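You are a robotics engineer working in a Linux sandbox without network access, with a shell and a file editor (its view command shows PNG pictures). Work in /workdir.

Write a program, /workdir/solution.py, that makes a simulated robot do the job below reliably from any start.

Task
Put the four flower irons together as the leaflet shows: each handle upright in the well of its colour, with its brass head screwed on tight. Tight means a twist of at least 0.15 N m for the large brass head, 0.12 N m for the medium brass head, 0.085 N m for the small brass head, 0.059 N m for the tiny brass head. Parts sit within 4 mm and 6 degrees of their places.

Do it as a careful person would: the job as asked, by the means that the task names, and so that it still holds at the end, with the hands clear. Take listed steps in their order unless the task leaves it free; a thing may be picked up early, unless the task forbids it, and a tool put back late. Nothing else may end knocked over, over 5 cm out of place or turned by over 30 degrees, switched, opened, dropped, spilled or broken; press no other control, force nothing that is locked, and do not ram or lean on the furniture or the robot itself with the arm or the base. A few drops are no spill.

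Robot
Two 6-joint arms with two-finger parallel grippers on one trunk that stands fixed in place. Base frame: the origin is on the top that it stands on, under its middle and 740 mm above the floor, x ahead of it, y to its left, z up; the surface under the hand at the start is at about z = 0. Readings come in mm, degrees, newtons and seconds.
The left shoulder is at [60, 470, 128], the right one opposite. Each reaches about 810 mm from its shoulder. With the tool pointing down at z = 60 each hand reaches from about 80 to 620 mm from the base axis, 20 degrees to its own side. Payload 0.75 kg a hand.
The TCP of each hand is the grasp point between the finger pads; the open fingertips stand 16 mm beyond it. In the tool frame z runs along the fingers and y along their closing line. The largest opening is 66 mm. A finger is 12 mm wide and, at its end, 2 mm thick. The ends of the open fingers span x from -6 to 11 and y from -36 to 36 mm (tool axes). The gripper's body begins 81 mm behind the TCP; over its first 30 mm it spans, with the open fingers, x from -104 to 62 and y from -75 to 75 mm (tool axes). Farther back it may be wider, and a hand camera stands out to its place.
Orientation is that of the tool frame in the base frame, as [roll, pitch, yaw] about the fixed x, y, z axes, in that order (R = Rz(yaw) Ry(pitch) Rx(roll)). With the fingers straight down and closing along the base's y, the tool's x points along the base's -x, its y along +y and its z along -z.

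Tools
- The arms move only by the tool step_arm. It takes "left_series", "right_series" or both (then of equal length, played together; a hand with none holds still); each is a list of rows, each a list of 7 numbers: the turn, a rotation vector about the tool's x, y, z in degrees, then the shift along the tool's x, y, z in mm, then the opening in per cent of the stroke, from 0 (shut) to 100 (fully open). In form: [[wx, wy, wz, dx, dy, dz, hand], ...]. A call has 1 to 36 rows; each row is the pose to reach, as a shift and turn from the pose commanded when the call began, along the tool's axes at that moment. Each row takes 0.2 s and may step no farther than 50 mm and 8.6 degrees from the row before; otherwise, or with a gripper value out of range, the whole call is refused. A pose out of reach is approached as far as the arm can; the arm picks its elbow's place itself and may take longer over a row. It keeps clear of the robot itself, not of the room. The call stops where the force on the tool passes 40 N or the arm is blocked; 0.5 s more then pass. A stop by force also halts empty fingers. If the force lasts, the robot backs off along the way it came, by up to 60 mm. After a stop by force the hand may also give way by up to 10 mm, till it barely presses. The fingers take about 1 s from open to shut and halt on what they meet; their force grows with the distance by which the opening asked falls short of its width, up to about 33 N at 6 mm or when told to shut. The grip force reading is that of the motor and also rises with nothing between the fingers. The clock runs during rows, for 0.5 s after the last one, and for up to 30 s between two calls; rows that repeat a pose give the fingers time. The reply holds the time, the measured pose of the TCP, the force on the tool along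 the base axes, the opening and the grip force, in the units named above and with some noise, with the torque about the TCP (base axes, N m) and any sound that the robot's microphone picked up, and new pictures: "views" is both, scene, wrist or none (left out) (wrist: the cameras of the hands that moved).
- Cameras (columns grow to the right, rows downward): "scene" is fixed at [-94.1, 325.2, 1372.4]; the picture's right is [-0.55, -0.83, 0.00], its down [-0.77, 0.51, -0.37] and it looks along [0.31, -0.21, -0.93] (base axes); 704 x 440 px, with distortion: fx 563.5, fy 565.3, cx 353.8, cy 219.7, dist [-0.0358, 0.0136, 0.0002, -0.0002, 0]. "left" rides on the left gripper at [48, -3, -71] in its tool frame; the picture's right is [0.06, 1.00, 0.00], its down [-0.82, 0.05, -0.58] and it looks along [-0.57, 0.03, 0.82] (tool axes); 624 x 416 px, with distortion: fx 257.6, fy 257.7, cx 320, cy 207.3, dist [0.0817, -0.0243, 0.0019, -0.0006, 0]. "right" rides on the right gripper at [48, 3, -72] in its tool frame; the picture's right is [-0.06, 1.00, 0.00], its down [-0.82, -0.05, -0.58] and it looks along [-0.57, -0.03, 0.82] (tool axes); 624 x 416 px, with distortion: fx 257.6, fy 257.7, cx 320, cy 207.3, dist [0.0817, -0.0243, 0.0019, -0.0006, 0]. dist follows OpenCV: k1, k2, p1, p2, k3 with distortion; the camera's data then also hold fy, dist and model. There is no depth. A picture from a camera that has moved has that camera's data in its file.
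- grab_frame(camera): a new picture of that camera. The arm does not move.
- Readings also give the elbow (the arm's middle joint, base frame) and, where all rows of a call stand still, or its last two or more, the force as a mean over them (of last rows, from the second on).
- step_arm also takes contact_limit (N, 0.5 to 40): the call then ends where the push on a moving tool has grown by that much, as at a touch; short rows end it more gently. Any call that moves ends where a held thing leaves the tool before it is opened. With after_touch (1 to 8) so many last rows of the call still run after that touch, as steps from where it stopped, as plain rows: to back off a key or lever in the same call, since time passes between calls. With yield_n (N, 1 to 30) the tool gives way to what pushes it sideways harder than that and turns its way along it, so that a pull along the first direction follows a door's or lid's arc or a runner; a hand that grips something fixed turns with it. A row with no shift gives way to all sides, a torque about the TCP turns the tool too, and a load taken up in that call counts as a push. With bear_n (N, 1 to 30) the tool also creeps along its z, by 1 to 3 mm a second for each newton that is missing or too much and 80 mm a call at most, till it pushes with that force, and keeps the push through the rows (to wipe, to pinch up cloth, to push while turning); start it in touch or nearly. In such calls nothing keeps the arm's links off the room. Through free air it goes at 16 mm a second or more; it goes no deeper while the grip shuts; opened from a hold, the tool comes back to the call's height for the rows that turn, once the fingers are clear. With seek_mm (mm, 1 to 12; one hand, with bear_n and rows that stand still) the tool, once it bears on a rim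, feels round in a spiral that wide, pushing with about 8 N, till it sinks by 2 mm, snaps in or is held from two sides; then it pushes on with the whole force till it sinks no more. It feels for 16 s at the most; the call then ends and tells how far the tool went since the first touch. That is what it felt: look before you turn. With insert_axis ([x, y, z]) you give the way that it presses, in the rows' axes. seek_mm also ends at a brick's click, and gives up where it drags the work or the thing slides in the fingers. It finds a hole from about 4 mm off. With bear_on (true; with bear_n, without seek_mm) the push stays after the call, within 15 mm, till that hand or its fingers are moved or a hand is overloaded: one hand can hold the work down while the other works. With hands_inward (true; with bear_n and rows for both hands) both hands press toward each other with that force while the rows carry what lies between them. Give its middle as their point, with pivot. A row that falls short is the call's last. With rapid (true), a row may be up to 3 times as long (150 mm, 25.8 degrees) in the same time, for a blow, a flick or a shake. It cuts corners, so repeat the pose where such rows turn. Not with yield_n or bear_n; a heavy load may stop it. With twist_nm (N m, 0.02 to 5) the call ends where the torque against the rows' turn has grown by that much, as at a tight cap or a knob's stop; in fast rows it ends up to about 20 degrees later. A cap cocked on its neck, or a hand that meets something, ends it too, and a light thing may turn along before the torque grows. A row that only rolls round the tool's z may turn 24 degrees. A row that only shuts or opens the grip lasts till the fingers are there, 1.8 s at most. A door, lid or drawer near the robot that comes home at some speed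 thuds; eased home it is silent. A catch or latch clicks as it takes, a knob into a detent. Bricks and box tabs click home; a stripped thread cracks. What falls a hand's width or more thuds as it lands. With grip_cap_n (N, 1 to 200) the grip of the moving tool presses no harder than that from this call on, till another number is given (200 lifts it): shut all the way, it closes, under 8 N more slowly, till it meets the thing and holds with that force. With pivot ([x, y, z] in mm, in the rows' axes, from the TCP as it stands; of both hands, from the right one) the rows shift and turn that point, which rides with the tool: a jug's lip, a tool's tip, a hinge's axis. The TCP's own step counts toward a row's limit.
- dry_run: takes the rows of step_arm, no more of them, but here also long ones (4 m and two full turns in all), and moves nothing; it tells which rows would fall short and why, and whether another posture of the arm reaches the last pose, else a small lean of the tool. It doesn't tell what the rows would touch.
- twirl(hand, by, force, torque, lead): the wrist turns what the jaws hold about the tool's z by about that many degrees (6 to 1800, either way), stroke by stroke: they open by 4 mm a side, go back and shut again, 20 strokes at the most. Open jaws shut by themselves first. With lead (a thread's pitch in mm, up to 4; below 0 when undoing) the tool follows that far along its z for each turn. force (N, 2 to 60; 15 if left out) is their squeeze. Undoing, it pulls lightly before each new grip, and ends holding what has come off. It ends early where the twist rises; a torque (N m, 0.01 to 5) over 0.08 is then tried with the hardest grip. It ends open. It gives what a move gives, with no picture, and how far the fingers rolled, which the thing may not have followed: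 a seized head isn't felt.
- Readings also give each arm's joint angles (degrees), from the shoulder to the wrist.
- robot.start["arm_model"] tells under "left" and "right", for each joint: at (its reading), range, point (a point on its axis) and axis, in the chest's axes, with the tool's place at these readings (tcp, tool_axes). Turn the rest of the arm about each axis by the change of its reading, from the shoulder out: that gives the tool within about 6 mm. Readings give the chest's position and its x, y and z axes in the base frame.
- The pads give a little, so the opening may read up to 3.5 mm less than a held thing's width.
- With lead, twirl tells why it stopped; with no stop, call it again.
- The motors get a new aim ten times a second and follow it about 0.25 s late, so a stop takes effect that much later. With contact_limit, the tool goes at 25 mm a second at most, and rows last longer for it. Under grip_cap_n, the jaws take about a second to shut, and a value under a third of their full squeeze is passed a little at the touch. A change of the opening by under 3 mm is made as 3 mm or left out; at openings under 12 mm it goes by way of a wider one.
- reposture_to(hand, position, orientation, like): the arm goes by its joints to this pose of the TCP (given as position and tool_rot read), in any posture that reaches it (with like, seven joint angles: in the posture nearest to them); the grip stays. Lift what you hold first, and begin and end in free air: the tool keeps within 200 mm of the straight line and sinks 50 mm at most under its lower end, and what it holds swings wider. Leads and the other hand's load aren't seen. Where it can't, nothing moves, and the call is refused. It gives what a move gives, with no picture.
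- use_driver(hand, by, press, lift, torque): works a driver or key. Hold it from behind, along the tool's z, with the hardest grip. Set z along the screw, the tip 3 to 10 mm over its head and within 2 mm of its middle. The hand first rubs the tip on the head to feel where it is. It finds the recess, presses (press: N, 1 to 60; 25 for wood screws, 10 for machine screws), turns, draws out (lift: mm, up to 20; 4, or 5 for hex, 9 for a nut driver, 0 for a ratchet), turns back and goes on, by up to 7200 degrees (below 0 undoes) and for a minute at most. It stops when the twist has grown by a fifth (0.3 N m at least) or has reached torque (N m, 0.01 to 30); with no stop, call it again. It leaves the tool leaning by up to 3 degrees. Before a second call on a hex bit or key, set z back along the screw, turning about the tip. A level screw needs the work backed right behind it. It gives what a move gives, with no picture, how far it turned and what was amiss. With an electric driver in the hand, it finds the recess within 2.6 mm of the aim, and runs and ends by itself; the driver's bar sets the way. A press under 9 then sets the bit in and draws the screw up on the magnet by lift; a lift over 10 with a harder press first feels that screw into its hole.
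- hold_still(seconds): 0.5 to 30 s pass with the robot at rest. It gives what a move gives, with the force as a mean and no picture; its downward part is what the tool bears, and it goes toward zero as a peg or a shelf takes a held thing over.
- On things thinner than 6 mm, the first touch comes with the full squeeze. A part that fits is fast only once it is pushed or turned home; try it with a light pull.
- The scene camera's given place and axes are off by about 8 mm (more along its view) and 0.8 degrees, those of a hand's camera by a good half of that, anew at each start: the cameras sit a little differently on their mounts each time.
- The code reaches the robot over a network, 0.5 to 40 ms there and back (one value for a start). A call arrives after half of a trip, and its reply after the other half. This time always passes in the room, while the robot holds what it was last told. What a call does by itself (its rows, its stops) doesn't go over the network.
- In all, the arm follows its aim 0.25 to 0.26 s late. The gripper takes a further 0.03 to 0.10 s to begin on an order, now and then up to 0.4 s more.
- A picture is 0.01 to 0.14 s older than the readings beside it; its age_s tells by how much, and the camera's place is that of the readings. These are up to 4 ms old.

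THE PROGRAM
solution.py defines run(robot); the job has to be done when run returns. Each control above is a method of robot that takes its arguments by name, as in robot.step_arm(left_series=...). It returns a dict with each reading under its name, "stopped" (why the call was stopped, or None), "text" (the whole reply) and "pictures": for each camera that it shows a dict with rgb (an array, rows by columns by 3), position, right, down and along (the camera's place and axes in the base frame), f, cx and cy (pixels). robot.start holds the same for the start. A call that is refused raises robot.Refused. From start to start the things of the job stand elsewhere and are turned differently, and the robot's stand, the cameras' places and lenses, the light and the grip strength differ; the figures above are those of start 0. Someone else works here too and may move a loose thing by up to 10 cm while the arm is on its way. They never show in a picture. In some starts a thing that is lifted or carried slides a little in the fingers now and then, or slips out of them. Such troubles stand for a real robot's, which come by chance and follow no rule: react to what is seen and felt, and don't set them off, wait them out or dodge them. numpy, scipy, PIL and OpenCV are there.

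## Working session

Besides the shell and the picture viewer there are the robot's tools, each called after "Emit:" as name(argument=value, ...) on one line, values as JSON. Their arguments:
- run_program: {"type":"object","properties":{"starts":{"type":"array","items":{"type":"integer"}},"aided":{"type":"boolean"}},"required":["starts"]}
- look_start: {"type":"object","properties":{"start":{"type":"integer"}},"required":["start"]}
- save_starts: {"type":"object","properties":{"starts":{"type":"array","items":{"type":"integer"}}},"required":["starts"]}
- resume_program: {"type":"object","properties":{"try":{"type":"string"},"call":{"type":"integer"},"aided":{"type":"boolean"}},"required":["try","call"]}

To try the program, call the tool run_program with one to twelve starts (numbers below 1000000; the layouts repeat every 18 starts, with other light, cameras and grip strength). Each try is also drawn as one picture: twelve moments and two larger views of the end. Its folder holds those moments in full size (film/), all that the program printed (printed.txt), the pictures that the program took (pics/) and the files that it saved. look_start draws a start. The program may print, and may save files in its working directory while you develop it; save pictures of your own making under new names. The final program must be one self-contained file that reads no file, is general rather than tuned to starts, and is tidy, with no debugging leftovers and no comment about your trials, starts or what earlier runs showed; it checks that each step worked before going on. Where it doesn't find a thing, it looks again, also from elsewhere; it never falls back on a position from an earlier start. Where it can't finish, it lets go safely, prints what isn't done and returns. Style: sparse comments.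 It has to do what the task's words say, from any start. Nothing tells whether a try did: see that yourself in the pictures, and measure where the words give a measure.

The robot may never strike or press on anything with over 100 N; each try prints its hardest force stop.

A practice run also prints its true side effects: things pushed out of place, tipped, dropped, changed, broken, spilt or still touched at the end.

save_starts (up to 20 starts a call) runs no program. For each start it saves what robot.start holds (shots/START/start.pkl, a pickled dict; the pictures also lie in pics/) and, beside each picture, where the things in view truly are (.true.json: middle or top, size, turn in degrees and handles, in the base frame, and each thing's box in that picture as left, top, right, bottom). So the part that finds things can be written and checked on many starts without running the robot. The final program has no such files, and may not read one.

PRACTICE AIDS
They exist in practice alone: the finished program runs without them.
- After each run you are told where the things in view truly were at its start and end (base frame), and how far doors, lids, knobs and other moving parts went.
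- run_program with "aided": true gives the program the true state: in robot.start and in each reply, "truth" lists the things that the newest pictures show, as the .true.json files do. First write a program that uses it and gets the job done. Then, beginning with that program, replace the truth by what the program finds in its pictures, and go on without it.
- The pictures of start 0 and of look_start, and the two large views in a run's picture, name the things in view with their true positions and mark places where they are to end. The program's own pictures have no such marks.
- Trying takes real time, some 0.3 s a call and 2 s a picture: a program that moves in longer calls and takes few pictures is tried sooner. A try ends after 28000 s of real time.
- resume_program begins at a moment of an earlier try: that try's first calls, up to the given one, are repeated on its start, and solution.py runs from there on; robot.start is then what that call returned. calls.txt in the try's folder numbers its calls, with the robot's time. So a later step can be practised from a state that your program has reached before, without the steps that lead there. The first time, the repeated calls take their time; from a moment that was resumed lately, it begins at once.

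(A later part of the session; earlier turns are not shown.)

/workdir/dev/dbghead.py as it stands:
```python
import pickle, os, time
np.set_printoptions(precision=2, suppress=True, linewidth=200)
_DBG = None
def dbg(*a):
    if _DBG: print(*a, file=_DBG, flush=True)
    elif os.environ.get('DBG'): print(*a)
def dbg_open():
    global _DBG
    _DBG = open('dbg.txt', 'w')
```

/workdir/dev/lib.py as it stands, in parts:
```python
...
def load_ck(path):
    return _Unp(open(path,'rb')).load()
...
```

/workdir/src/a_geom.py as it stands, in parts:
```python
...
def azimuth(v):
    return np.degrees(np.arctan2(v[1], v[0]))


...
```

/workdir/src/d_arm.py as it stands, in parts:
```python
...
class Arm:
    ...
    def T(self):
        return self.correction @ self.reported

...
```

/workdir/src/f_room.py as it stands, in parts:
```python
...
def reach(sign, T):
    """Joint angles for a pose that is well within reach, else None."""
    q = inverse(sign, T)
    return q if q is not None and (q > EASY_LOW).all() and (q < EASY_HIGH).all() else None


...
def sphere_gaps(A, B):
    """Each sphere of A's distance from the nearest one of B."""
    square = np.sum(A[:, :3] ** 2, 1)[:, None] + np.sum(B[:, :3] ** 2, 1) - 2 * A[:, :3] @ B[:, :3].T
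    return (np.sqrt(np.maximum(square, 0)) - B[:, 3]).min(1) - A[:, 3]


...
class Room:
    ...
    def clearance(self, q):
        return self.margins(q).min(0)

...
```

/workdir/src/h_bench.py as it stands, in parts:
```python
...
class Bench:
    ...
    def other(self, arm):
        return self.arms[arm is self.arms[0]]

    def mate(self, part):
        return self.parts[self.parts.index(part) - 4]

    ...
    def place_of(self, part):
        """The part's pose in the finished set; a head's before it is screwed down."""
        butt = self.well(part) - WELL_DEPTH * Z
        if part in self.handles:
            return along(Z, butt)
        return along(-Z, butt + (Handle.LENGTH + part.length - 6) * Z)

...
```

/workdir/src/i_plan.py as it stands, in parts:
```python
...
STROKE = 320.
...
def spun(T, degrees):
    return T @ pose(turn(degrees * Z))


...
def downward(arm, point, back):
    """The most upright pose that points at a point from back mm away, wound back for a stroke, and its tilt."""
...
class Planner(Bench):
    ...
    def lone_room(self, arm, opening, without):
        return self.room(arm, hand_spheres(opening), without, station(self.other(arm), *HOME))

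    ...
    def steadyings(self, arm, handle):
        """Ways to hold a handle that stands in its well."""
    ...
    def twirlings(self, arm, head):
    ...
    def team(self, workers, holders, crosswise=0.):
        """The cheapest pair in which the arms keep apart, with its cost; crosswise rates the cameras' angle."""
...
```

```bash
cd /workdir; cat src/f_room.py; cat src/h_bench.py
```

```text
# ----------------------------------------------------- obstacles and paths

def finger_points():
    """Points on one shut finger, from its sections: z, least and greatest x, thickness."""
    sections = np.array([(-75, -25, 28, 24), (-42, -25, 28, 23), (-20, -16, 17, 15), (0, -8, 11, 8), (16, -2, 8, 2)])
    points = []
    for z in (16, 8, 0, -10, -20, -31, -42, -53, -64):
        low, high, thick = (np.interp(z, sections[:, 0], sections[:, k]) for k in (1, 2, 3))
        points += [(x, y, z, 0) for x in np.linspace(low, high, 2 + (z < 0)) for y in (0.11 * (16 - z), thick)]
    return np.array(points)


FINGER = finger_points()
HAND_BODY = np.array([(x, y, -88, 21) for x in (-25, -4, 17) for y in np.linspace(-62, 62, 6)] + [
    (-15, 0, -118, 38), (-60, 0, -117, 32), (-90, 0, -117, 38), (48, 0, -84, 24), (30, 0, -105, 24),
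    (0, 0, -160, 44), (0, 0, -200, 50)])
FIXTURES = np.concatenate(
    [chain([0, 0, 0], [0, 0, 30], 55), chain([0, 0, 60], [0, 0, 100], 42), chain([0, 0, 90], [-170, 0, 590], 28)]
    + [chain(shoulder(s) * [1, 1, 0.2], shoulder(s) + 15 * Z, 74) for s in (-1, 1)]
    + [[(*(shoulder(s) * [1, 1, 0] + 90 * heading(a)), 26) for a in range(0, 360, 20)] for s in (-1, 1)])
TRAVEL = np.array([18., 95.])  # clearance on the way: from the things, and from the table
JOINT_LEVER = np.array([9., 9., 8., 4., 4., 2.])
EASY_LOW, EASY_HIGH = np.array([-60, -70, 29, -166, 14, -168]), np.array([135, 66, 170, 168, 123.5, 168])


def hand_spheres(opening, load=()):
    finger = FINGER + [0, opening / 2, 0, 0]
    return np.concatenate([finger, finger * [1, -1, 1, 1], HAND_BODY, np.reshape(load, (-1, 4))])


def arm_spheres(sign, q, hand):
    elbow, wrist, T = links(sign, q)
    upper = np.linspace(shoulder(sign), elbow, 7)[4:6]
    return np.concatenate([carried(T, hand), np.c_[np.r_[upper, np.linspace(elbow, wrist, 8)[:7]],
                                                   [45, 48, 66, 48, 42, 42, 46, 54, 54]]])


def reach(sign, T):
    """Joint angles for a pose that is well within reach, else None."""
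    q = inverse(sign, T)
    return q if q is not None and (q > EASY_LOW).all() and (q < EASY_HIGH).all() else None


def strain(q):
    """From 0 in the middle of the joints' ranges to 1 at the end of one."""
    return ramp(np.minimum(q - EASY_LOW, EASY_HIGH - q).min(), 20, 0) ** 2


def sphere_gaps(A, B):
    """Each sphere of A's distance from the nearest one of B."""
    square = np.sum(A[:, :3] ** 2, 1)[:, None] + np.sum(B[:, :3] ** 2, 1) - 2 * A[:, :3] @ B[:, :3].T
    return (np.sqrt(np.maximum(square, 0)) - B[:, 3]).min(1) - A[:, 3]


def upright_box(T, size):
    """A box that stands on the table: its middle's pose and its size."""
    return shifted(T, size[2] / 2 * Z), size


class Room:
    """The boxes and spheres that one arm has to keep clear of."""

    def __init__(self, sign, hand, boxes, spheres):
        self.sign, self.hand, self.spheres = sign, hand, spheres
        self.boxes = np.array([inv(T) for T, _ in boxes])
        self.half = np.array([size for _, size in boxes], float)[:, None] / 2

    def gaps(self, S):
        d = abs(S[:, :3] @ self.boxes[:, :3, :3].transpose(0, 2, 1) + self.boxes[:, None, :3, 3]) - self.half
        to_boxes = (norm(np.maximum(d, 0)) + np.minimum(d.max(-1), 0)).min(0)
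        return np.minimum(to_boxes - S[:, 3], sphere_gaps(S, self.spheres))

    def margins(self, q):
        """The distance of each piece of the arm from the things, and from the table."""
        S = arm_spheres(self.sign, q, self.hand)
        return np.c_[self.gaps(S), S[:, 2] - S[:, 3]]

    def clearance(self, q):
        return self.margins(q).min(0)

    def route(self, start, goal):
        """Joint angles on a short free way; only near its ends may it be as tight as they are."""
        poses = [forward(self.sign, q) for q in (start, goal)]
        exits = [reach(self.sign, shifted(backed(T, back), up * Z)) for T in poses
                 for up, back in ((0, 40), (50, 0), (50, 50), (0, 100), (120, 0), (200, 30))]

        def spare(q):
            point = forward(self.sign, q)[:3, 3]
            needs = [least + widening * max(norm(point - T[:3, 3]) - 40, 0) for T, least in zip(poses, tightest)]
            return (self.margins(q) - np.minimum(np.minimum(*needs), TRAVEL)).min()

        for slack, widening in ((2, 0.25), (6, 0.1)):
            tightest = [np.maximum(M.min(0), np.minimum(M, 5)) - slack for M in map(self.margins, (start, goal))]
            way = road([start, goal] + [q for q in exits if q is not None and spare(q) > 0], spare)
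            if way is not None:
                return np.concatenate([np.linspace(a, b, int(abs(a - b).max() / 2) + 2)[1:]
                                       for a, b in zip(way, way[1:])])
        raise Trouble('there is no free way')


def passable(a, b, spare):
    length, t = abs(b - a) @ JOINT_LEVER + 1e-6, 0
    while t < 1 and (room := spare(a + t * (b - a))) >= 0:
        t += (room + 8) / length
    return t >= 1


def road(nodes, spare):
    """A way from the first node to the second on a road map that grows until there is one, or None."""
    known, rng = {}, np.random.default_rng(0)
    for _ in range(10):
        Q = np.array(nodes)
        while True:
            cost = norm((Q[:, None] - Q) * JOINT_LEVER) + 30
            cost[:2, 2:] *= 1 + cost[:2, 2:] / 3000
            for (i, j), free in known.items():
                cost[i, j] *= free
            before = dijkstra(np.triu(cost, 1), directed=False, indices=1, return_predecessors=True)[1]
            if before[0] < 0:
                break
            way = [0]
            while way[-1] != 1:
                way.append(before[way[-1]])
            for i, j in map(sorted, zip(way, way[1:])):
                if (i, j) not in known:
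                    known[i, j] = passable(Q[i], Q[j], spare)
                if not known[i, j]:
                    break
            else:
                return Q[way]
        tried = Q[0] + rng.random((40, 1)) * (Q[1] - Q[0]) + rng.normal(size=(40, 6)) * [20, 18, 18, 35, 25, 50]
        nodes += [q for q in np.clip(tried, EASY_LOW, EASY_HIGH) if spare(q) > 5][:8]


# --------------------------------------------------------------- the bench

GAZE = unit([-0.3, 0, 0.94])  # a line of sight that passes the fingertips, in the tool frame
HOME = (200, 400, 300, 0, 0)  # x, outward y, z, heading, pitch
STAND_VIEWS = [(260, 40, 290, 0, -5), (300, -20, 290, 0, -5), (220, 100, 290, 0, -5), (310, 100, 270, 0, 0)]
SWEEP = [(300, 80, 270, -90, -10), (300, 320, 270, -90, 0), (300, 160, 270, 90, -10), (360, 480, 270, 90, -20),
         (420, 320, 270, 180, -20), (120, 320, 270, 180, -20)]


def station(arm, x, y, z, az, pitch):
    return reach(arm.sign, pose(tool_axes(arm.sign * az, pitch), [x, -arm.sign * y, z]))


class Bench:
    """What is known of the table, and how the arms get about and look round on it."""

    def __init__(self, robot):
        latest = {name: value for name, value in robot.start.items() if name != 'pictures'}
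        self.arms = []
        self.arms += [Arm(robot, side, latest, self.arms) for side in ('left', 'right')]
        self.stand = self.wells = self.block = self.leaflet = None
        self.handles = [Handle(colour) for colour in ('red', 'green', 'blue', 'yellow')]
        self.heads = [Head('large', 38, 8, 0.15), Head('medium', 28, 6, 0.12),
                      Head('small', 22, 5, 0.085), Head('tiny', 16, 4, 0.059)]
        self.parts = self.handles + self.heads
        self.rack = np.full(2, 1e4)
        self.restless, self.rng = 0., np.random.default_rng(0)

    def whim(self):
        """A random cost that grows with each failure, so that a new try differs from the last."""
        return self.restless * self.rng.random()

    def other(self, arm):
        return self.arms[arm is self.arms[0]]

    def mate(self, part):
        return self.parts[self.parts.index(part) - 4]

    def well(self, part):
        return apply(self.stand, self.wells[self.parts.index(part) % 4])

    def place_of(self, part):
        """The part's pose in the finished set; a head's before it is screwed down."""
        butt = self.well(part) - WELL_DEPTH * Z
        if part in self.handles:
            return along(Z, butt)
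        return along(-Z, butt + (Handle.LENGTH + part.length - 6) * Z)

    def seated(self, part, views):
        """The part's pose if the views show it in its place, upright or leaning in the well; else None."""
        butt = pose(p=self.well(part) - WELL_DEPTH * Z)
        leanings = [np.eye(4)] + [butt @ pose(turn(4 * heading(az))) @ inv(butt) for az in range(0, 360, 60)]
        mm = 5 if part in self.heads else 2.5
        return refit(part, self.place_of(part), views, np.array([mm, mm, 4]), 3, starts=leanings)

    def in_place(self, part):
        if part.lost or part.T is None:
            return False
        place = self.place_of(part)
        miss = (part.T - place)[:3, 3]
        across, height, tilt = (9, 6, 11) if part in self.handles else (26, 10, 25)
        return norm(miss[:2]) < across and abs(miss[2]) < height and angle(part.T[:3, 2], place[:3, 2]) < tilt

    def loose(self):
        in_hand = [arm.part for arm in self.arms]
        return [part for part in self.parts if part not in in_hand and not self.in_place(part)]

    # ---- obstacles and moves

    def woodwork(self):
        pieces = (self.stand, STAND_SIZE), (self.block, BLOCK_SIZE)
        return [upright_box(T, size) for T, size in pieces if T is not None]

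    def boxes(self):
        """The woodwork, the leaflet and the outskirts of the table; all its far side until the leaflet is seen."""
        foot, width = (pose(p=[395, 30, 0]), 700) if self.leaflet is None else (self.leaflet, LEAFLET_WIDTH + 20)
        beyond = [upright_box(pose(p=[300, side * 950, 0]), (1200, 600, 100)) for side in (-1, 1)]
        return self.woodwork() + beyond + [(foot @ pose(turn(25 * Y)) @ pose(p=[60, 0, 145]), (120, width, 320)),
                                           upright_box(foot @ pose(p=[340, 0, 0]), (400, 1600, 65))]

    def body(self, arm, q=None):
        return arm_spheres(arm.sign, arm.q if q is None else q, arm.spheres())

    def room(self, arm, hand=None, without=(), other_at=None):
        things = [carried(part.T, part.spheres) for part in self.parts if part.T is not None and part not in without]
        return Room(arm.sign, arm.spheres() if hand is None else hand, self.boxes(),
                    np.concatenate([FIXTURES, self.body(self.other(arm), other_at), *things]))

    def go(self, arm, q):
        """Takes the arm to these joint angles; the other one makes way if it is free to."""
        if q is None:
            raise Trouble('a pose is out of reach')
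        other = self.other(arm)
        if not other.anchored and sphere_gaps(self.body(arm, q), self.body(other)).min() < 25:
            self.park(other)
        try:
            path = self.room(arm).route(arm.q, q)
        except Trouble:
            if other.anchored or self.parked(other):
                raise
            self.park(other)
            path = self.room(arm).route(arm.q, q)
        arm.follow(path, 1 if arm.part is None else 0.7, rest=2)

    def parked(self, arm):
        return abs(arm.q - station(arm, *HOME)).max() < 4

    def park(self, arm):
        if not self.parked(arm):
            arm.follow(self.room(arm).route(arm.q, station(arm, *HOME)), 1 if arm.part is None else 0.7)

    # ---- looking

    def look(self, arm):
        view = arm.look()
        view.boxes = self.woodwork()
        return view

    def look_from(self, arm, q):
        """A view from these joint angles, or None if the arm cannot get there."""
        if q is None or (self.room(arm, other_at=station(self.other(arm), *HOME)).clearance(q) < 15).any():
            return None
        self.go(arm, q)
        return self.look(arm)

    def viewpoints(self, arm, target, ranges=((210, 0),)):
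        """Joint angles and lines of sight of all free views of a point; ranges holds distance and spin."""
        other = self.other(arm)
        room, found = self.room(arm, other_at=None if other.part else station(other, *HOME)), []
        for az, pitch, (distance, spin) in itertools.product(range(-180, 180, 15), (-20, -5, 10, 25, 40), ranges):
            R = tool_axes(az, pitch, spin)
            eye = target - distance * R @ GAZE
            q = reach(arm.sign, pose(R, eye - R @ arm.mount[:3, 3]))
            if q is not None and (room.clearance(q) > [22, 70]).all():
                if room.gaps(chain(eye, target - 45 * R @ GAZE, 6)).min() > 0:
                    found.append((q, R @ GAZE))
        return found

    def view_of(self, target, arms, cost=lambda sight: 0, distance=210):
        """A view of a point from where it costs least."""
        offers = [(cost(sight) + norm((q - arm.q) * JOINT_LEVER) / 1000 + strain(q) + self.whim(), arm, q)
                  for arm in arms for q, sight in self.viewpoints(arm, target, ((distance, 0), (distance + 50, 0)))]
        if not offers:
            raise Trouble('there is no free view')
        _, arm, q = min(offers, key=lambda offer: offer[0])
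        self.go(arm, q)
        return self.look(arm)

    def views_round(self, target, count, distance, cost=lambda sight: 0):
        """Views of a point from different sides, as far as there are any."""
        views = []

        def sameness(sight):
            return cost(sight) + sum(3 * max(sight @ unit(target - view.eye), 0) ** 8 for view in views)

        with contextlib.suppress(Trouble):
            while len(views) < count:
                views.append(self.view_of(target, self.arms, sameness, distance))
        return views

    def sight(self, view):
        """Adds a view of the stand to the calibration, if it fits what is known."""
        arm, early = view.arm, len(view.arm.sightings) < 2
        centre, span = ((290, 30), 150) if self.stand is None else (self.stand[:2, 3], 40 if early else 14)
        sighting = sight_stand(view, centre, span)
        if sighting is None:
            dbg('no sighting')  #DBG
            return
        stand = view.T @ inv(sighting[0]) if self.stand is None else self.stand
        change = twist(inv(view.T) @ stand @ sighting[0])
        dbg('sighting', change)  #DBG
        if norm(change[:3]) < (12 if early else 3) and norm(change[3:]) < (55 if early else 15):
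            arm.sightings.append((view.motors, view.on_tool, *sighting))
            self.stand = calibrate(self.arms, stand)

    def learn_arm(self, arm):
        """Calibrates an arm and its camera on the stand. Returns the views."""
        views = []
        for place in STAND_VIEWS:
            place = place + self.restless * self.rng.normal(size=5) * [40, 40, 0, 20, 5]
            if not arm.sightings and (view := self.look_from(arm, station(arm, *place))):
                views.append(view)
                self.sight(view)
        if not arm.sightings:
            raise Trouble('the stand was not found')
        arm.gain = white_balance([arm.locate(views[-1])], self.stand)
        top = apply(self.stand, STAND_SIZE[2] * Z)
        Q = np.array([q for q, _ in self.viewpoints(arm, top, ((175, 0), (220, -25), (220, 25), (260, 0)))])
        Q, weights, spread = Q[abs(Q[:, 3]) < 100], np.array([2, 2, 1.5, 1, 1.5, 0.7]), [arm.q]
        for _ in range(14):
            spread.append(Q[norm((Q[:, None] - spread) * weights).min(1).argmax()])
        for batch in (spread[1:8], spread[8:]):
            while batch and len(arm.sightings) < 8:
                self.go(arm, batch.pop(int(np.argmin(norm((batch - arm.q) * weights)))))
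                views.append(self.look(arm))
                self.sight(views[-1])
        if len(arm.sightings) < 4:
            raise Trouble('the stand was not seen well enough')
        arm.gain = white_balance([arm.locate(view) for view in views], self.stand)
        return views

    def sweep(self, arm):
        """Views of the arm's half of the table."""
        return [view for place in SWEEP if (view := self.look_from(arm, station(arm, *place)))]

    def survey(self):
        views, self.stand = [], None
        for arm in self.arms:
            arm.forget()
            self.park(arm)
        for arm in self.arms:
            views += self.learn_arm(arm) + self.sweep(arm)
            self.park(arm)
        views = [view.arm.locate(view) for view in views]
        self.wells = read_labels(views, self.stand, [handle.colour for handle in self.handles])
        self.leaflet = find_leaflet(views)
        self.note_block(views)
        for part, T in find_parts(views, self.parts, self).items():
            part.T, part.lost = T, False
        places = [apply(handle.T, 66 * Z)[:2] for handle in self.handles if not handle.lost]
        self.rack = np.mean(places, 0) if places else self.rack

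    def note_block(self, views):
        block = find_block(views, self.stand, self.rack)
        self.block = self.block if block is None else block
        for view in views:
            view.boxes = self.woodwork()

    def verify(self, part, T):
        """Whether close views from two sides agree that the part is at about T. If so, it is noted there."""
        part.T = T
        views = self.views_round(apply(T, part.length * (0.3 if part in self.heads else 0.6) * Z), 2, 170,
                                 lambda sight: 2 * (sight @ T[:3, 2]) ** 2)
        part.T = None
        if len(views) == 2:
            fits = max(([best_fit(part, M, [view], 15, 12) for view in views] for M in part.lookalikes(T)),
                       key=lambda fits: fits[0][1] + fits[1][1])
            (A, first), (B, second) = fits
            a, b = apply(A, part.middle * Z), apply(B, part.middle * Z)
            skew = abs((a - b) @ unit(np.cross(a - views[0].eye, b - views[1].eye)))
            dbg('#   verify', part.name, A[:3, 3], A[:3, 2], 'shares %.2f %.2f' % (first, second), 'apart', a - b, 'skew %.1f' % skew, true_place(part, A))  #DBG
            if min(first, second) > 0.42 and first + second > 1.15 and norm(a - b) < 22 and skew < 9:
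                T = best_fit(part, blend(A, B, 0.5), views, 8, 6)[0]
                if self.unclaimed(apply(T, [part.middle * Z]))[0]:
                    part.T, part.lost = T, False
        return not part.lost

    def wider_views(self, last):
        """An ever longer list of views: round the last known place, of the table, round the woodwork."""
        views = []
        if last is not None:
            views += self.views_round(last[:3, 3] * [1, 1, 0] + 30 * Z, 3, 270)
            yield views
        for arm in sorted(self.arms, key=lambda arm: 0 if last is None else arm.sign * last[1, 3]):
            self.park(self.other(arm))
            views += self.sweep(arm)
            yield views
        self.note_block(views)
        for (T, size), end in itertools.product(self.woodwork(), (-1, 1)):
            views += self.views_round(apply(T, [0, end * size[1] / 3, size[2] / 2]), 3, 270)
            yield views

    def search(self, part):
        """Finds a part that is not where it was thought to be."""
        last, place, refuted = part.T, self.place_of(part), []
        dbg('# search', part.name, None if last is None else last[:3, 3])  #DBG
        may_be_home = part in self.handles or self.in_place(self.mate(part))
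        if may_be_home and (last is None or norm((last - place)[:3, 3]) < 30) and self.verify(part, place):
            return
        part.T = None
        for views in self.wider_views(last):
            for _, T in likely_poses(views, part, self)[:3]:
                if all(norm((T - M)[:3] @ [0, 0, part.length / 2, 1]) > 12 for M in refuted):
                    dbg('#   candidate %.2f' % _, len(views))  #DBG
                    if self.verify(part, T):
                        return
                    refuted.append(T)
        raise Trouble(f'the {part.name} was not found')

    def unclaimed(self, P):
        """Whether these places lie outside all parts that have been found."""
        free = np.ones(len(P), bool)
        for part in self.parts:
            if not part.lost and part.T is not None:
                free &= sphere_gaps(np.c_[P, np.zeros(len(P))], carried(part.T, part.spheres)) > 3
        return free

    def vacant(self, P):
        """Whether a lost part may be at these places."""
        free = self.unclaimed(P)
        for T, size in self.woodwork():
            free &= (abs(apply(inv(T), P)) > size / 2).any(1)
        if self.leaflet is not None:
            x, y, z = apply(inv(self.leaflet), P).T
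            free &= (x < 0.45 * z - 8) | (abs(y) > LEAFLET_WIDTH / 2 + 5)
        return free

    def at_rest(self, part, T, mm, degrees):
        """T as the part would rest there, and by how much its place and axis may differ from that."""
        lying = part.lying(T)
        if lying is not None:
            return lying, np.array([mm, mm, 0.8 if part in self.heads else 3]), np.array([degrees, degrees, 1.5])
        if self.block is not None and part in self.heads:
            ball = apply(inv(self.block), T[:3, 3])
            if (abs(ball[:2]) < BLOCK_SIZE[:2] / 2).all() and ball[2] > BLOCK_SIZE[2] + part.ball + 10:
                return along(-Z, T[:3, 3]), mm, 0.5
        return T, mm, degrees

    def track(self, part, view, mm, degrees):
        """Updates a resting part's pose from a close view; it is lost if that does not show it."""
        T, mm, degrees = self.at_rest(part, part.T, mm, degrees)
        T = refit(part, T, [view], mm, degrees)
        part.lost = T is None
        if not part.lost:
            part.T = pose(swing(part.T[:3, 2], T[:3, 2]) @ part.T[:3, :3], T[:3, 3])
```

```bash
cd /workdir; cat src/a_geom.py src/d_arm.py; cat dev/lib.py dev/res.sh; grep '^#' runs/042_start2005/dbg.txt | tail -40
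```

```text
"""Puts the four flower irons together.

The hand cameras first calibrate both arms on the stand and map the table. Then, in the leaflet's order, each
handle is stood in its well, and one hand holds it while the other sets its head on and screws that tight.
"""
import collections
import contextlib
import copy
import itertools

import cv2
import numpy as np
from scipy.optimize import least_squares, linear_sum_assignment
from scipy.sparse.csgraph import dijkstra
from scipy.spatial.transform import Rotation

# Units: mm, degrees, N. Poses are 4 x 4 matrices in the base frame.
X, Y, Z = np.eye(3)


class Trouble(Exception):
    """A step that did not work."""


# ---------------------------------------------------------------- geometry

def norm(v):
    return np.linalg.norm(v, axis=-1)


def unit(v):
    v = np.asarray(v, float)
    return v / np.maximum(norm(v), 1e-12)[..., None]


def turn(v):
    return cv2.Rodrigues(np.radians(np.asarray(v, float)))[0]


def rotvec(R):
    return Rotation.from_matrix(R).as_rotvec(degrees=True)


def angle(a, b):
    return np.degrees(np.arccos(np.clip(np.sum(unit(a) * unit(b), -1), -1, 1)))


def pose(R=np.eye(3), p=(0, 0, 0)):
    T = np.eye(4)
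    T[:3, :3], T[:3, 3] = R, p
    return T


def inv(T):
    return pose(T[:3, :3].T, -T[:3, :3].T @ T[:3, 3])


def apply(T, P):
    return np.asarray(P, float) @ T[:3, :3].T + T[:3, 3]


def shifted(T, d):
    return pose(T[:3, :3], T[:3, 3] + d)


def backed(T, distance):
    return shifted(T, -distance * T[:3, 2])


def nudge(v):
    return pose(turn(v[:3]), v[3:6])


def twist(T):
    return np.r_[rotvec(T[:3, :3]), T[:3, 3]]


def heading(az):
    return np.array([np.cos(np.radians(az)), np.sin(np.radians(az)), 0])


def azimuth(v):
    return np.degrees(np.arctan2(v[1], v[0]))


def tool_axes(az, pitch=0, spin=0):
    """Fingers straight down at pitch 0, level and pointing along az at pitch 90."""
    return turn(az * Z) @ turn(-pitch * Y) @ np.diag([-1., 1, -1]) @ turn(spin * Z)


def frame(z, y):
    z = unit(z)
    y = unit(y - z * np.dot(y, z))
    return np.stack([np.cross(y, z), y, z], 1)


def swing(a, b):
    """The least rotation that takes direction a to direction b."""
    return turn(unit(np.cross(a, b)) * angle(a, b))


def along(axis, p):
    """A pose with its z along axis and, unless that is upright, its x downward."""
    return pose(frame(axis, np.cross(Z, axis) + 1e-6 * Y), p)


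def blend(A, B, t):
    w = rotvec(A[:3, :3].T @ B[:3, :3])
    return pose(A[:3, :3] @ turn(w * t), A[:3, 3] + t * (B[:3, 3] - A[:3, 3]))


def chain(a, b, radius):
    """Spheres (x, y, z, radius) along a line."""
    n = int(norm(np.subtract(b, a)) / radius) + 2
    return np.c_[np.linspace(a, b, n), np.full(n, radius)]


def carried(T, spheres):
    return np.c_[apply(T, spheres[:, :3]), spheres[:, 3]]


def combine(clues):
    """The vector that best fits pairs of a weight matrix and an estimate, and the worst weighted misfit."""
    x = np.linalg.solve(sum(A.T @ A for A, _ in clues), sum(A.T @ A @ d for A, d in clues))
    return x, max(abs(A @ (d - x)).max() for A, d in clues)


def jacobian(fun, x, step=1e-2):
    r = fun(x)
    return r, np.stack([(fun(x + step * e) - r) / step for e in np.eye(len(x))], 1)


# -------------------------------------------------------------- kinematics

UPPER_ARM, FOREARM, HAND, ELBOW_OFFSET = 305.94, 300., 200., 11.31
JOINT_LOW = np.array([-175., -104, 2, -175, -105, -175])
JOINT_HIGH = np.array([175., 70, 178, 175, 126, 175])


def shoulder(sign):
    return np.array([60., -470. * sign, 128.])


def links(sign, q):
    """Elbow, wrist and tool pose; sign is 1 for the right arm, -1 for the left."""
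    R = turn(sign * q[0] * Z)
    elbow = shoulder(sign) + UPPER_ARM * (R @ turn((q[1] + ELBOW_OFFSET) * Y))[:, 2]
    R = R @ turn((q[1] + q[2]) * Y)
    wrist = elbow + FOREARM * R[:, 2]
    R = R @ turn(sign * q[3] * Z) @ turn(q[4] * Y) @ turn(sign * q[5] * Z)
    return elbow, wrist, pose(R, wrist + HAND * R[:, 2])


def forward(sign, q):
    return links(sign, q)[2]


def inverse(sign, T):
    d = T[:3, 3] - HAND * T[:3, 2] - shoulder(sign)
    span = norm(d)
    if not 100 < span < UPPER_ARM + FOREARM - 0.2:
        return None
    bend = np.degrees(np.arccos((span ** 2 - UPPER_ARM ** 2 - FOREARM ** 2) / (2 * UPPER_ARM * FOREARM)))
    lean = angle(d, Z) - np.degrees(np.arccos((UPPER_ARM ** 2 + span ** 2 - FOREARM ** 2) / (2 * UPPER_ARM * span)))
    W = (turn(azimuth(d) * Z) @ turn((lean + bend) * Y)).T @ T[:3, :3]
    return np.array([sign * azimuth(d), lean - ELBOW_OFFSET, bend + ELBOW_OFFSET, sign * azimuth(W[:, 2]),
                     angle(W[:, 2], Z), sign * azimuth([-W[2, 0], W[2, 1]])])


def attainable(sign, T):
    """T, tilted about the tool's point if the arm would have to stretch out for it."""
    tilt = turn(0.5 * unit(np.cross(T[:3, 2], T[:3, 3] - shoulder(sign))))
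    for _ in range(40):
        if norm(backed(T, HAND)[:3, 3] - shoulder(sign)) < UPPER_ARM + FOREARM - 4:
            break
        T = pose(tilt @ T[:3, :3], T[:3, 3])
    return T


# -------------------------------------------------------------------- arms

FULL_OPENING = 66.
BLOCKED = 130.  # force times shortfall, in N mm, that friction does not account for
JOINT_PLAY = np.array([0.22, 0.5, 0.25, 0.1, 0.08, 0.25])


class Arm:
    """One arm: its true pose, and moves that make up for the joints' sag and friction."""

    def __init__(self, robot, side, latest, pair):
        self.robot, self.side, self.latest, self.pair = robot, side, latest, pair
        self.sign = 1 if side == 'right' else -1
        self.forget()
        self.sag = np.zeros(6)
        self.part = self.hold = None
        self.aim, self.opening = self.reported, FULL_OPENING
        self.mount = inv(self.reported) @ View(robot.start['pictures'][side]).reported

    def forget(self):
        self.offsets, self.mount_error, self.sightings, self.gain = np.zeros(6), np.zeros(6), [], np.ones(3)

    def reading(self, name):
        return np.array(self.latest[f'{self.side}_{name}'], float)

    @property
    def reported(self):
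        return pose(Rotation.from_euler('xyz', self.reading('tool_rot'), degrees=True).as_matrix(),
                    self.reading('position'))

    @property
    def motors(self):
        return np.delete(self.reading('joint angles'), 2)

    @property
    def q(self):
        return self.motors + self.offsets

    @property
    def wound(self):
        """How far the wrist is rolled in the way that tightens."""
        return self.sign * self.q[5]

    @property
    def correction(self):
        return forward(self.sign, self.q) @ inv(forward(self.sign, self.motors))

    @property
    def T(self):
        return self.correction @ self.reported

    @property
    def width(self):
        return float(self.reading('width'))

    @property
    def camera(self):
        """The camera's true pose in the tool frame."""
        return self.mount @ nudge(self.mount_error)

    @property
    def anchored(self):
        """Whether the hand grips a part that stands in the stand."""
        return self.part is not None and self.part.T is not None

    def spheres(self):
        return hand_spheres(self.width, () if self.part is None else carried(self.hold, self.part.spheres))

    def call(self, tool, **arguments):
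        reply = getattr(self.robot, tool)(**arguments)
        self.latest.update(reply)
        return reply

    def play(self, aims, **options):
        """Sends poses as rows."""
        for first in range(0, len(aims), 36):
            batch = aims[first:first + 36]
            rows = [[*map(float, twist(inv(self.aim) @ T)), 100 * self.opening / FULL_OPENING] for T in batch]
            reply = self.call('step_arm', **{self.side + '_series': rows}, **options)
            self.aim = batch[-1]
            dbg('  ', self.side, len(rows), 'rows', 'at', self.T[:3, 3], 'lag', (self.reported - self.aim)[:3, 3], 'F', self.reading('wrist_force'), 'w', self.width, self.latest[self.side + '_grasp_force'], 't', reply['t'], reply['stopped'] or '', options or '')  #DBG
            if 'out of reach' in reply['text']: dbg('#     ', [l for l in reply['text'].split('\n') if 'out of reach' in l][0][55:170])  #DBG
            if reply['stopped']:
                for arm in self.pair:
                    arm.aim = arm.reported
            for arm in self.pair:
                if arm.part is not None and arm.width < 3:
                    raise Trouble(f'the {arm.part.name} has slipped out of the fingers')
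            if reply['stopped']:
                raise Trouble(f'the {self.side} arm {reply["stopped"].split(";")[0]}')
            if norm((self.reported - self.aim)[:3, 3]) > 80:
                self.aim = self.reported
                raise Trouble(f'the {self.side} arm fell short')

    def learn_sag(self, moved):
        aimed = inverse(self.sign, self.aim)
        if aimed is not None:
            lead = aimed - self.motors
            sag = np.where(abs(moved) > 0.15, lead - np.sign(moved) * JOINT_PLAY,
                           np.clip(self.sag, lead - JOINT_PLAY, lead + JOINT_PLAY))
            self.sag = np.clip(sag, -5, 5)

    def follow(self, path, speed=1., rest=0, touching=False):
        """Moves through true joint angles, leading each joint by its sag and friction."""
        aimed = inverse(self.sign, self.aim)
        last = self.q
        lead = self.sag if aimed is None else aimed - self.motors
        aims = [self.aim]
        for q in path:
            lead = np.where(abs(q - last) > 0.1, self.sag + np.sign(q - last) * JOINT_PLAY, lead)
            last = np.where(abs(q - last) > 0.1, q, last)
            aims.append(forward(self.sign, np.clip(q - self.offsets + lead, JOINT_LOW + 0.5, JOINT_HIGH - 0.5)))
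        cost = np.cumsum([0] + [max(norm(d[3:]) / 40, norm(d[:3]) / 7.5, 1e-6) / speed
                                for d in (twist(inv(a) @ b) for a, b in zip(aims, aims[1:]))])
        marks = np.interp(np.linspace(0, cost[-1], int(np.ceil(cost[-1])) + 1)[1:], cost, np.arange(len(aims)))
        index = np.minimum(marks.astype(int), len(aims) - 2)
        rows = [blend(aims[i], aims[i + 1], m - i) for i, m in zip(index, marks)]
        before = self.motors
        self.play(rows + rows[-1:] * rest)
        if not touching:
            self.learn_sag(path[-1] - path[-10] if len(path) > 20 else self.motors - before)

    def move(self, T, speed=0.4, rest=0, touching=False):
        """Moves the tool along a straight line."""
        now = self.T
        d = twist(inv(now) @ T)
        n = int(max(norm(d[3:]) / 8, norm(d[:3]) / 3)) + 1
        path = [inverse(self.sign, attainable(self.sign, blend(now, T, k / n))) for k in range(1, n + 1)]
        if any(q is None for q in path) or abs(np.diff([self.q] + path, axis=0)).max() > 45:
            raise Trouble('a pose is out of reach')
        self.follow(path, speed, rest, touching)

    def settle(self, T, point, tolerance, tries=3, touching=False):
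        """Moves until the tool's point lies where it would at T. Returns by how far it misses that."""
        for _ in range(tries):
            sag = self.sag
            self.move(T, 0.25, touching=touching)
            miss = apply(self.T, point) - apply(T, point)
            dbg('     settle', miss)  #DBG
            if norm(miss / tolerance) < 1:
                break
            if not touching and self.reading('wrist_force') @ miss > BLOCKED:
                self.sag = sag
                raise Trouble(f'the {self.side} hand has met something')
        return norm(miss)

    def push(self, way, rows=3):
        """Shifts the aim, for the soft joints to press with."""
        self.play([shifted(self.aim, way * k / rows) for k in range(1, rows + 1)])

    def roll(self, degrees):
        """Turns the tool about its z. Returns the torque with which the wrist turns it then."""
        rows = int(abs(degrees) / 23.6) + 1
        self.play([self.aim @ pose(turn(degrees * k / rows * Z)) for k in range(1, rows + 1)])
        return -self.reading('ft_torque') @ self.reported[:3, 2]

    def grip(self, opening, force=200):
        self.opening = float(np.clip(opening, 0, FULL_OPENING))
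        self.play([self.aim] * 3, grip_cap_n=force)

    def look(self):
        view = View(self.robot.grab_frame(camera=self.side)['pictures'][self.side])
        view.arm, view.motors = self, self.motors
        return self.locate(view)

    def locate(self, view):
        """Gives a view of this arm's camera its true pose and colours."""
        if (view.gain != self.gain).any():
            view.balance(self.gain)
        view.on_tool = inv(forward(self.sign, view.motors)) @ view.reported
        view.T = forward(self.sign, view.motors + self.offsets) @ view.on_tool @ nudge(self.mount_error)
        view.tool = view.T @ inv(self.camera)
        return view
import glob, os

for _f in ['/workdir/src/a_geom.py','/workdir/dev/dbghead.py']+sorted(glob.glob('/workdir/src/[b-y]_*.py')):
    exec(compile(open(_f).read(),_f,'exec'))
exec(compile(open('/workdir/dev/dbgtail.py').read(),'dbgtail','exec'))
def records(run):
    out=[]
    with open(run+'/rec.pkl','rb') as f:
        while True:
            try: out.append(pickle.load(f))
            except EOFError: return out
def load_ck(path):
    return _Unp(open(path,'rb')).load()
class FakeRobot:
    def grab_frame(self,camera): return self.reply
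def views_of(run, arms):
    """calibrated views of a recorded run: {call: (view, arm side, width, true tool, q)}"""
    out={}; fr=FakeRobot()
    for n,name,kw,r in records(run):
        if name=='grab_frame':
            if kw['camera']=='scene': out[n]=View(r['pictures']['scene']); continue
            a=arms[kw['camera']=='right']; a.robot=fr; fr.reply=r; v=a.look(); v.side=a.side; v.width=a.width; v.tools=[b.T for b in arms]; v.truth={t['name']:t for t in r.get('truth',[]) or []}; out[n]=v
        elif 'left_position' in r: arms[0].latest.update(r)
    return out
def sheet(ims,cols=2,scale=1,out='/tmp/a.png',flip=False,labels=None):
    o=[]
    for k,im in enumerate(ims):
        im=np.ascontiguousarray(im[::-1,::-1] if flip else im).astype(np.uint8)
        if im.ndim==2: im=np.dstack([im]*3)
        im=cv2.resize(im,None,fx=scale,fy=scale,interpolation=cv2.INTER_CUBIC if scale>1 else cv2.INTER_AREA)
        if labels: cv2.putText(im,str(labels[k]),(3,13),0,.45,(255,255,0),1)
        o.append(im)
    h=max(i.shape[0] for i in o); w=max(i.shape[1] for i in o)
    W=np.zeros((h*((len(o)+cols-1)//cols),w*cols,3),np.uint8)
    for k,i in enumerate(o): W[h*(k//cols):h*(k//cols)+i.shape[0],w*(k%cols):w*(k%cols)+i.shape[1]]=i
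    cv2.imwrite(out,W[...,::-1])
def overlay(v,items,scale=2,crop=None):
    im=cv2.resize(v.rgb,None,fx=scale,fy=scale,interpolation=cv2.INTER_CUBIC); pts=[]
    for part,T in items:
        P,_,_=part.outline(apply(inv(T),v.eye)); uv=v.project(apply(T,np.r_[P,[[0,0,part.profile[-1,0]]]])); pts.append(uv)
        for p in uv: cv2.circle(im,tuple(np.round(((p+.5)*scale-.5)*8).astype(int)),8,(0,255,255),-1,cv2.LINE_AA,3)
    if crop:
        pts=np.concatenate(pts); pts=pts[pts[:,0]>-900]; c=(pts.min(0)+pts.max(0))/2*scale
        im=cv2.getRectSubPix(im,crop,tuple(np.round(c).astype(float)))
    return im
def moved_view(v, T):
    import copy
    w = copy.copy(v); w.T = T @ v.T; return w
def survey_of(run):
    """(arms, views in order with .arm/.motors/.truth, scene view, truth)"""
    rec=records(run); st=rec[0][3]
    class R: start=st
    latest=dict(st); latest.pop('pictures'); arms=[Arm(R,s,latest,[]) for s in('left','right')]
    V=views_of(run,arms); truth={}
    for n,name,kw,r in rec:
        for t in r.get('truth',[]) or []: truth[t['name']]=t
    return arms,[v for v in V.values() if hasattr(v,'arm')],[v for v in V.values() if not hasattr(v,'arm')],truth
SURVEYS=sorted(glob.glob('/workdir/runs/02[45]_start*'),key=lambda d:int(d.split('start')[1]))
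def dataset(run):
    arms,V,sc,truth=survey_of(run); D=pickle.load(open(run+'/data.pkl','rb'))
    for a,c in zip(arms,D['cal']): a.offsets,a.mount_error,a.sightings=c
    for v in V: v.arm.locate(v)
    return arms,V,D
HEADS = {'large': Head('large', 38, 8, .15), 'medium': Head('medium', 28, 6, .12), 'small': Head('small', 22, 5, .085), 'tiny': Head('tiny', 16, 4, .059)}
def dataset(run):
    arms,V,sc,truth=survey_of(run); D=pickle.load(open(run+'/data.pkl','rb'))
    for a,c in zip(arms,D['cal']): a.offsets,a.mount_error,a.sightings=c
    for v in V: v.arm.locate(v)
    for a in arms: a.gain=white_balance([v for v in V if v.arm is a],D['stand'])
    for v in V: v.arm.locate(v)
    return arms,V,D
class Refused(Exception): pass
#!/bin/bash
# usage: res.sh RUN CALL 'python statements using job'
cat > /tmp/res.py <<X


def run(robot):
    robot = wrap(robot)
    job = restore('/workdir/runs/$1/ck_step_$2.pkl')
    $3
X
/workdir/dev/build.sh /tmp/res.py
#   gauge [-0.05 -6.22 13.62] bore [ 241.33 -130.46  145.8 ] clues 3 res 1.8 tilt 4.8 
#      pecked [ 2.71  7.37 -5.13]
#      rise 14.7 F [-1.2 -0.6 -3. ] lift 1.9 holder 0.0
#   gauge [-3.05 -2.97 10.28] bore [ 244.09 -129.04  147.64] clues 3 res 0.8 tilt 1.6 
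#      pecked [ 2.22  6.2  -5.33]
#      rise 15.6 F [ 0.3 -0.5 -2.2] lift 1.2 holder 0.0
#   gauge [ 2.12 -4.53 12.88] bore [ 245.31 -129.3   147.56] clues 3 res 0.3 tilt 5.1 
#      pecked [ 2.8   3.85 -9.37]
#      rise 0.2 F [ -0.5   1.1 -10.4] lift 8.1 holder -0.2
# confirm tiny head (array([-5.14,  3.32, -4.29]), np.float64(4.9666512091528485))
# TROUBLE the tiny head cannot be reached from above 
# TROUBLE the tiny head cannot be reached from above 
# TROUBLE the tiny head cannot be reached from above 
# TROUBLE the tiny head cannot be reached from above 
# TROUBLE the tiny head cannot be reached from above 
# TROUBLE the tiny head cannot be reached from above 
# TROUBLE the tiny head cannot be reached from above 
# TROUBLE the tiny head cannot be reached from above 
#    leans [-7.47  7.26 -0.  ] [-6.9   7.34 -0.  ] ['left', 'left']
# lean red handle [-7.18  7.3   0.  ] 
# steady red handle left cost 1.3693601461835607 tool z [-0.48 -0.84 -0.26]
#    tipping [-5.35  5.88 -0.  ] 
#    tipping [ 0.8  -0.28 -0.  ] 
#    leans [-7.5   1.41 -0.  ] [-7.32  0.94 -0.  ] ['left', 'left']
# lean red handle [-7.41  1.18  0.  ] 
# steady red handle left cost 1.3693601461835607 tool z [-0.48 -0.84 -0.26]
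#    tipping [-7.41  1.95 -0.  ] 
#    tipping [-1.38 -0.61 -0.  ] 
#    tipping [-1.17 -0.77 -0.  ] 
#    leans [-7.31 -4.5  -0.  ] [-7.25 -4.7  -0.  ] ['left', 'left']
# lean red handle [-7.28 -4.6   0.  ] 
# steady red handle left cost 1.3693601461835607 tool z [-0.48 -0.84 -0.26]
#    tipping [-6.27 -6.01 -0.  ] 
#    tipping [-0.52  0.46 -0.  ] 
#    leans [-0.92  0.62 -0.  ] [-0.35  0.31 -0.  ] ['left', 'left']
# lean red handle [-0.63  0.46  0.  ] 
#    leans [-0.52 -0.09 -0.  ] [-0.19 -0.15 -0.  ] ['left', 'left']
# lean green handle [-0.36 -0.12  0.  ] 
#    leans [-1.56  0.64 -0.  ] [-0.48  0.69 -0.  ] ['right', 'right']
# lean blue handle [-1.02  0.67  0.  ] 
```

```bash
cd /workdir; export OMP_NUM_THREADS=1; cat > /tmp/t1.py <<'E'
exec(open('dev/lib.py').read())
np.set_printoptions(precision=1,suppress=True)
job,n,truth=load_ck('runs/042_start2005/ck_step_775.pkl')
head=job.heads[3]; handle=job.mate(head)
print(job.stand[:3,3], azimuth(job.stand[:3,0]), head.T[:3,3], job.place_of(head)[:3,3])
for useplace in (0,1):
  if useplace: head.T=job.place_of(head)
  for arm in job.arms:
    tw=job.twirlings(arm,head); st=job.steadyings(job.other(arm),handle)
    print(arm.side,len(tw),len(st),downward(arm,head.T[:3,3],7)[1],downward(arm,head.T[:3,3],45)[1],job.team(tw,st)[0])
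    if tw and st:
        print(sorted([(round(sphere_gaps(tw[0].spheres,b.spheres).min(),1),round(b.cost,1)) for b in st])[-8:])
    G,tilt=downward(arm,head.T[:3,3],7)
    if G is not None:
        opening=2*head.ball+14
        room=job.lone_room(arm,opening,[head,handle])
        for r in np.linspace(0,STROKE,9):
            q=reach(arm.sign,spun(G,r)); print('   ',r,q, None if q is None else room.clearance(q))
E
python3 /tmp/t1.py; grep -n '^#' runs/042_start2005/dbg.txt | grep -v -e 'gauge' -e rise -e pecked -e checked | head -90
```

```text
[240.5 -30.8   0. ] 0.1246837229251642 [ 235.5 -126.5  198.7] [ 240.7 -129.8  203. ]
left 0 237 None None inf
right 1 10 0 0 inf
[(np.float64(-28.4), np.float64(4.2)), (np.float64(-27.7), np.float64(3.5)), (np.float64(-22.1), np.float64(6.9)), (np.float64(-19.0), np.float64(7.3)), (np.float64(-18.8), np.float64(6.1)), (np.float64(-12.4), np.float64(8.8)), (np.float64(-11.3), np.float64(9.7)), (np.float64(4.7), np.float64(6.1))]
    0.0 [  62.9    5.1   88.     0.    87.  -160. ] [ 29.7 189.7]
    40.0 [  62.9    5.1   88.     0.    87.  -120. ] [ 30.6 189.7]
    80.0 [ 62.9   5.1  88.    0.   87.  -80. ] [ 28.7 189.7]
    120.0 [ 62.9   5.1  88.    0.   87.  -40. ] [ 41.8 189.7]
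    160.0 [62.9  5.1 88.   0.  87.   0. ] [ 38.8 189.7]
    200.0 [62.9  5.1 88.   0.  87.  40. ] [ 28.1 189.7]
    240.0 [62.9  5.1 88.   0.  87.  80. ] [ 28.7 189.7]
    280.0 [ 62.9   5.1  88.    0.   87.  120. ] [ 32.4 189.7]
    320.0 [ 62.9   5.1  88.    0.   87.  160. ] [ 43.9 189.7]
left 0 237 None None inf
right 1 10 0 0 8.068207177101584
[(np.float64(-22.7), np.float64(4.1)), (np.float64(-21.9), np.float64(3.3)), (np.float64(-15.0), np.float64(6.9)), (np.float64(-14.0), np.float64(7.7)), (np.float64(-11.4), np.float64(6.3)), (np.float64(-5.2), np.float64(8.9)), (np.float64(-4.7), np.float64(9.7)), (np.float64(11.7), np.float64(6.0))]
    0.0 [  62.     4.9   87.3   -0.    87.8 -160. ] [ 33. 194.]
    40.0 [  62.     4.9   87.3   -0.    87.8 -120. ] [ 35.1 194. ]
    80.0 [ 62.    4.9  87.3  -0.   87.8 -80. ] [ 34.3 194. ]
    120.0 [ 62.    4.9  87.3  -0.   87.8 -40. ] [ 48. 194.]
    160.0 [62.   4.9 87.3 -0.  87.8  0. ] [ 40.8 194. ]
    200.0 [62.   4.9 87.3 -0.  87.8 40. ] [ 32.8 194. ]
    240.0 [62.   4.9 87.3 -0.  87.8 80. ] [ 32.4 194. ]
    280.0 [ 62.    4.9  87.3  -0.   87.8 120. ] [ 38.7 194. ]
    320.0 [ 62.    4.9  87.3  -0.   87.8 160. ] [ 46.3 194. ]
141:# boxed in? small head 4.270405550909006 False 4.470405550909006
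143:# pick red handle left cost 1.2 axis [-0.97 -0.   -0.26] tool z [-0.25 -0.01 -0.97] 42.8
165:# hover cost 1.6 tool z [ 0.96 -0.17 -0.24]
200:# confirm red handle (array([ 0.29,  2.81, -2.47]), np.float64(0.9748496590387387))
202:# pick large head right cost 2.1 axis [-0.98  0.    0.17] tool z [-0.14  0.03 -0.99] 60.0
223:# steady red handle left cost 1.1515555881936068 tool z [-0.74 -0.62 -0.26]
232:# hover cost 1.1 tool z [-0.61  0.77 -0.18]
290:# confirm large head (array([-0.64,  2.39,  0.64]), np.float64(8.770098028692287))
292:# tighten large head left cost 0.8528638458506055 tool z [-0.  0. -1.]
293:# steady red handle right cost 1.2966725732663096 tool z [-0.74  0.62 -0.26]
339:#    stroke idle 0.061 twist 0.000 w 37.4 [239.32  72.23 220.56] 
366:#    stroke idle 0.060 twist 0.000 w 37.4 [241.68  69.08 221.74] 
391:#    stroke idle 0.062 twist 0.000 w 37.4 [238.89  72.76 221.29] 
418:#    stroke idle 0.062 twist 0.227 w 37.4 [241.46  71.94 220.96] 
444:#    leans [ 5.65  6.78 -0.  ] [ 5.88  6.62 -0.  ] ['left', 'left']
459:# lean red handle [5.77 6.7  0.  ] 
460:# steady red handle left cost 1.1515555881936068 tool z [-0.74 -0.62 -0.26]
478:#    tipping [ 1.97  7.44 -0.  ] 
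491:#    tipping [-0.91  0.05 -0.  ] 
513:#    leans [-0.21 -0.14 -0.  ] [ 0.35 -0.72 -0.  ] ['left', 'left']
528:# lean red handle [ 0.07 -0.43  0.  ] 
531:# pick green handle left cost 1.2 axis [-0.97 -0.   -0.26] tool z [-0.25 -0.01 -0.97] 42.8
551:# hover cost 3.2 tool z [-0.84 -0.49 -0.24]
566:# hover cost 2.9 tool z [ 0.86 -0.5  -0.1 ]
582:# hover cost 3.2 tool z [-0.83 -0.48 -0.26]
621:# confirm green handle (array([-3.49,  4.84, -0.97]), np.float64(1.1474274814701344))
623:# pick medium head right cost 2.6 axis [-0.98  0.    0.17] tool z [-0.13 -0.01 -0.99] 50.0
630:#      an: row 5 (row 5: the arm would meet the robot's body; short by 11.0 mm and 1.0 degrees)
635:#      an: row 1 (row 1: the arm would meet the robot's body; short by 9.0 mm and 0.0 degrees)
641:# TROUBLE the fingers missed the medium head 
647:# search medium head [  70.91 -327.3    11.99]
658:#   candidate 0.68 3
665:#   verify medium head [  64.43 -328.76    6.47] [-0.38  0.88 -0.27] shares 1.00 1.00 apart [-10.35   1.78   6.68] skew 0.3 
668:# pick medium head right cost 2.5 axis [-0.98  0.    0.17] tool z [-0.13 -0.02 -0.99] 50.0
675:#      an: row 7 (row 7: the arm would meet the robot's body; short by 8.0 mm and 0.0 degrees)
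676:# TROUBLE the right arm fell short 
679:#      an: row 1 (row 1: the arm would meet the robot's body; short by 13.0 mm and 2.0 degrees)
683:# pick medium head right cost 1.6 axis [-1.    0.   -0.09] tool z [ 0.08 -0.24 -0.97] 50.0
701:# steady green handle left cost 2.5579188832257023 tool z [-0.91 -0.33 -0.26]
712:# hover cost 2.6 tool z [-0.18  0.98  0.08]
787:# confirm medium head (array([-0.91,  4.03, -1.37]), np.float64(0.659935882697596))
789:# tighten medium head left cost 1.7546338909170232 tool z [ 0. -0. -1.]
790:# steady green handle right cost 1.5291085951461196 tool z [-0.84  0.48 -0.26]
836:#    stroke idle 0.053 twist 0.000 w 27.0 [239.65  -0.73 217.02] 
865:#    stroke idle 0.060 twist 0.000 w 26.6 [236.64  -0.45 215.13] 
890:#    stroke idle 0.057 twist 0.000 w 26.0 [238.22   0.83 215.46] 
917:#    stroke idle 0.055 twist 0.207 w 26.8 [240.05  -0.88 215.08] 
951:#    leans [-0.61 -0.76 -0.  ] [-0.45  0.56 -0.  ] ['left', 'right']
973:# lean green handle [-0.53 -0.1   0.  ] 
976:# pick blue handle left cost 3.7 axis [-0.97  0.   -0.26] tool z [-0.24 -0.52 -0.82] 42.8
1006:# hover cost 5.1 tool z [-0.77 -0.6  -0.2 ]
1020:# TROUBLE the blue handle sits badly in the fingers 
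1023:# lay down blue handle [ 85.46 237.19  31.97]
1034:# pick blue handle left cost 0.7 axis [-0.97 -0.   -0.26] tool z [ 0.23  0.18 -0.96] 42.8
1054:# hover cost 3.3 tool z [-0.85 -0.45 -0.26]
1094:# confirm blue handle (array([-0.93,  1.98, -0.05]), np.float64(0.8243429752667911))
1096:# pick small head right cost 4.6 axis [-0.91  0.    0.42] tool z [ 0.14  0.29 -0.95] 35.0
1116:# steady blue handle left cost 3.4653881106919657 tool z [-0.84 -0.48 -0.26]
1126:# hover cost 1.1 tool z [-0.31  0.85 -0.42]
1289:# confirm small head (array([-1.94,  3.3 , -3.12]), np.float64(3.613784595918272))
1291:# tighten small head right cost 1.4578479396702893 tool z [-0. -0. -1.]
1292:# steady blue handle left cost 3.6707093062985936 tool z [-0.84 -0.48 -0.26]
1336:#    stroke idle 0.044 twist 0.000 w 19.8 [237.28 -64.47 212.32] 
1361:#    stroke idle 0.054 twist 0.000 w 18.8 [236.1  -64.64 212.93] 
1386:#    stroke idle 0.059 twist 0.000 w 18.6 [236.92 -63.64 212.36] 
1411:#    stroke idle 0.056 twist 0.277 w 18.6 [235.88 -64.56 213.63] 
1441:#    leans [-1.54  0.42 -0.  ] [-0.55  0.83 -0.  ] ['right', 'right']
1456:# lean blue handle [-1.05  0.62  0.  ] 
1459:# pick yellow handle left cost 0.5 axis [-0.87 -0.   -0.5 ] tool z [-0.49 -0.02 -0.87] 42.8
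1484:# TROUBLE the yellow handle sits badly in the fingers 
1486:# lay down yellow handle [ 74.34 220.27  23.17]
1498:# pick yellow handle left cost 0.8 axis [-0.87  0.   -0.5 ] tool z [ 0.49 -0.01 -0.87] 42.8
1522:# TROUBLE the yellow handle sits badly in the fingers 
1523:# lay down yellow handle [ 83.85 237.01  23.03]
1534:# pick yellow handle left cost 0.6 axis [-0.87  0.   -0.5 ] tool z [ 0.43  0.24 -0.87] 42.8
1554:# hover cost 5.6 tool z [ 0.78 -0.44 -0.45]
1593:# confirm yellow handle (array([ 0.36,  1.44, -1.68]), np.float64(1.310238274930826))
1595:# pick tiny head right cost 1.4 axis [-0.91  0.    0.42] tool z [-0.28  0.86 -0.42] 38.0
1614:# steady yellow handle left cost 3.1055493549976854 tool z [ 0.81 -0.3  -0.5 ]
1624:# hover cost 1.5 tool z [-0.84  0.33 -0.42]
1806:# confirm tiny head (array([-5.14,  3.32, -4.29]), np.float64(4.9666512091528485))
1808:# TROUBLE the tiny head cannot be reached from above 
1813:# TROUBLE the tiny head cannot be reached from above 
1815:# TROUBLE the tiny head cannot be reached from above 
1817:# TROUBLE the tiny head cannot be reached from above 
1819:# TROUBLE the tiny head cannot be reached from above 
1821:# TROUBLE the tiny head cannot be reached from above 
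1823:# TROUBLE the tiny head cannot be reached from above 
1825:# TROUBLE the tiny head cannot be reached from above 
1852:#    leans [-7.47  7.26 -0.  ] [-6.9   7.34 -0.  ] ['left', 'left']
```

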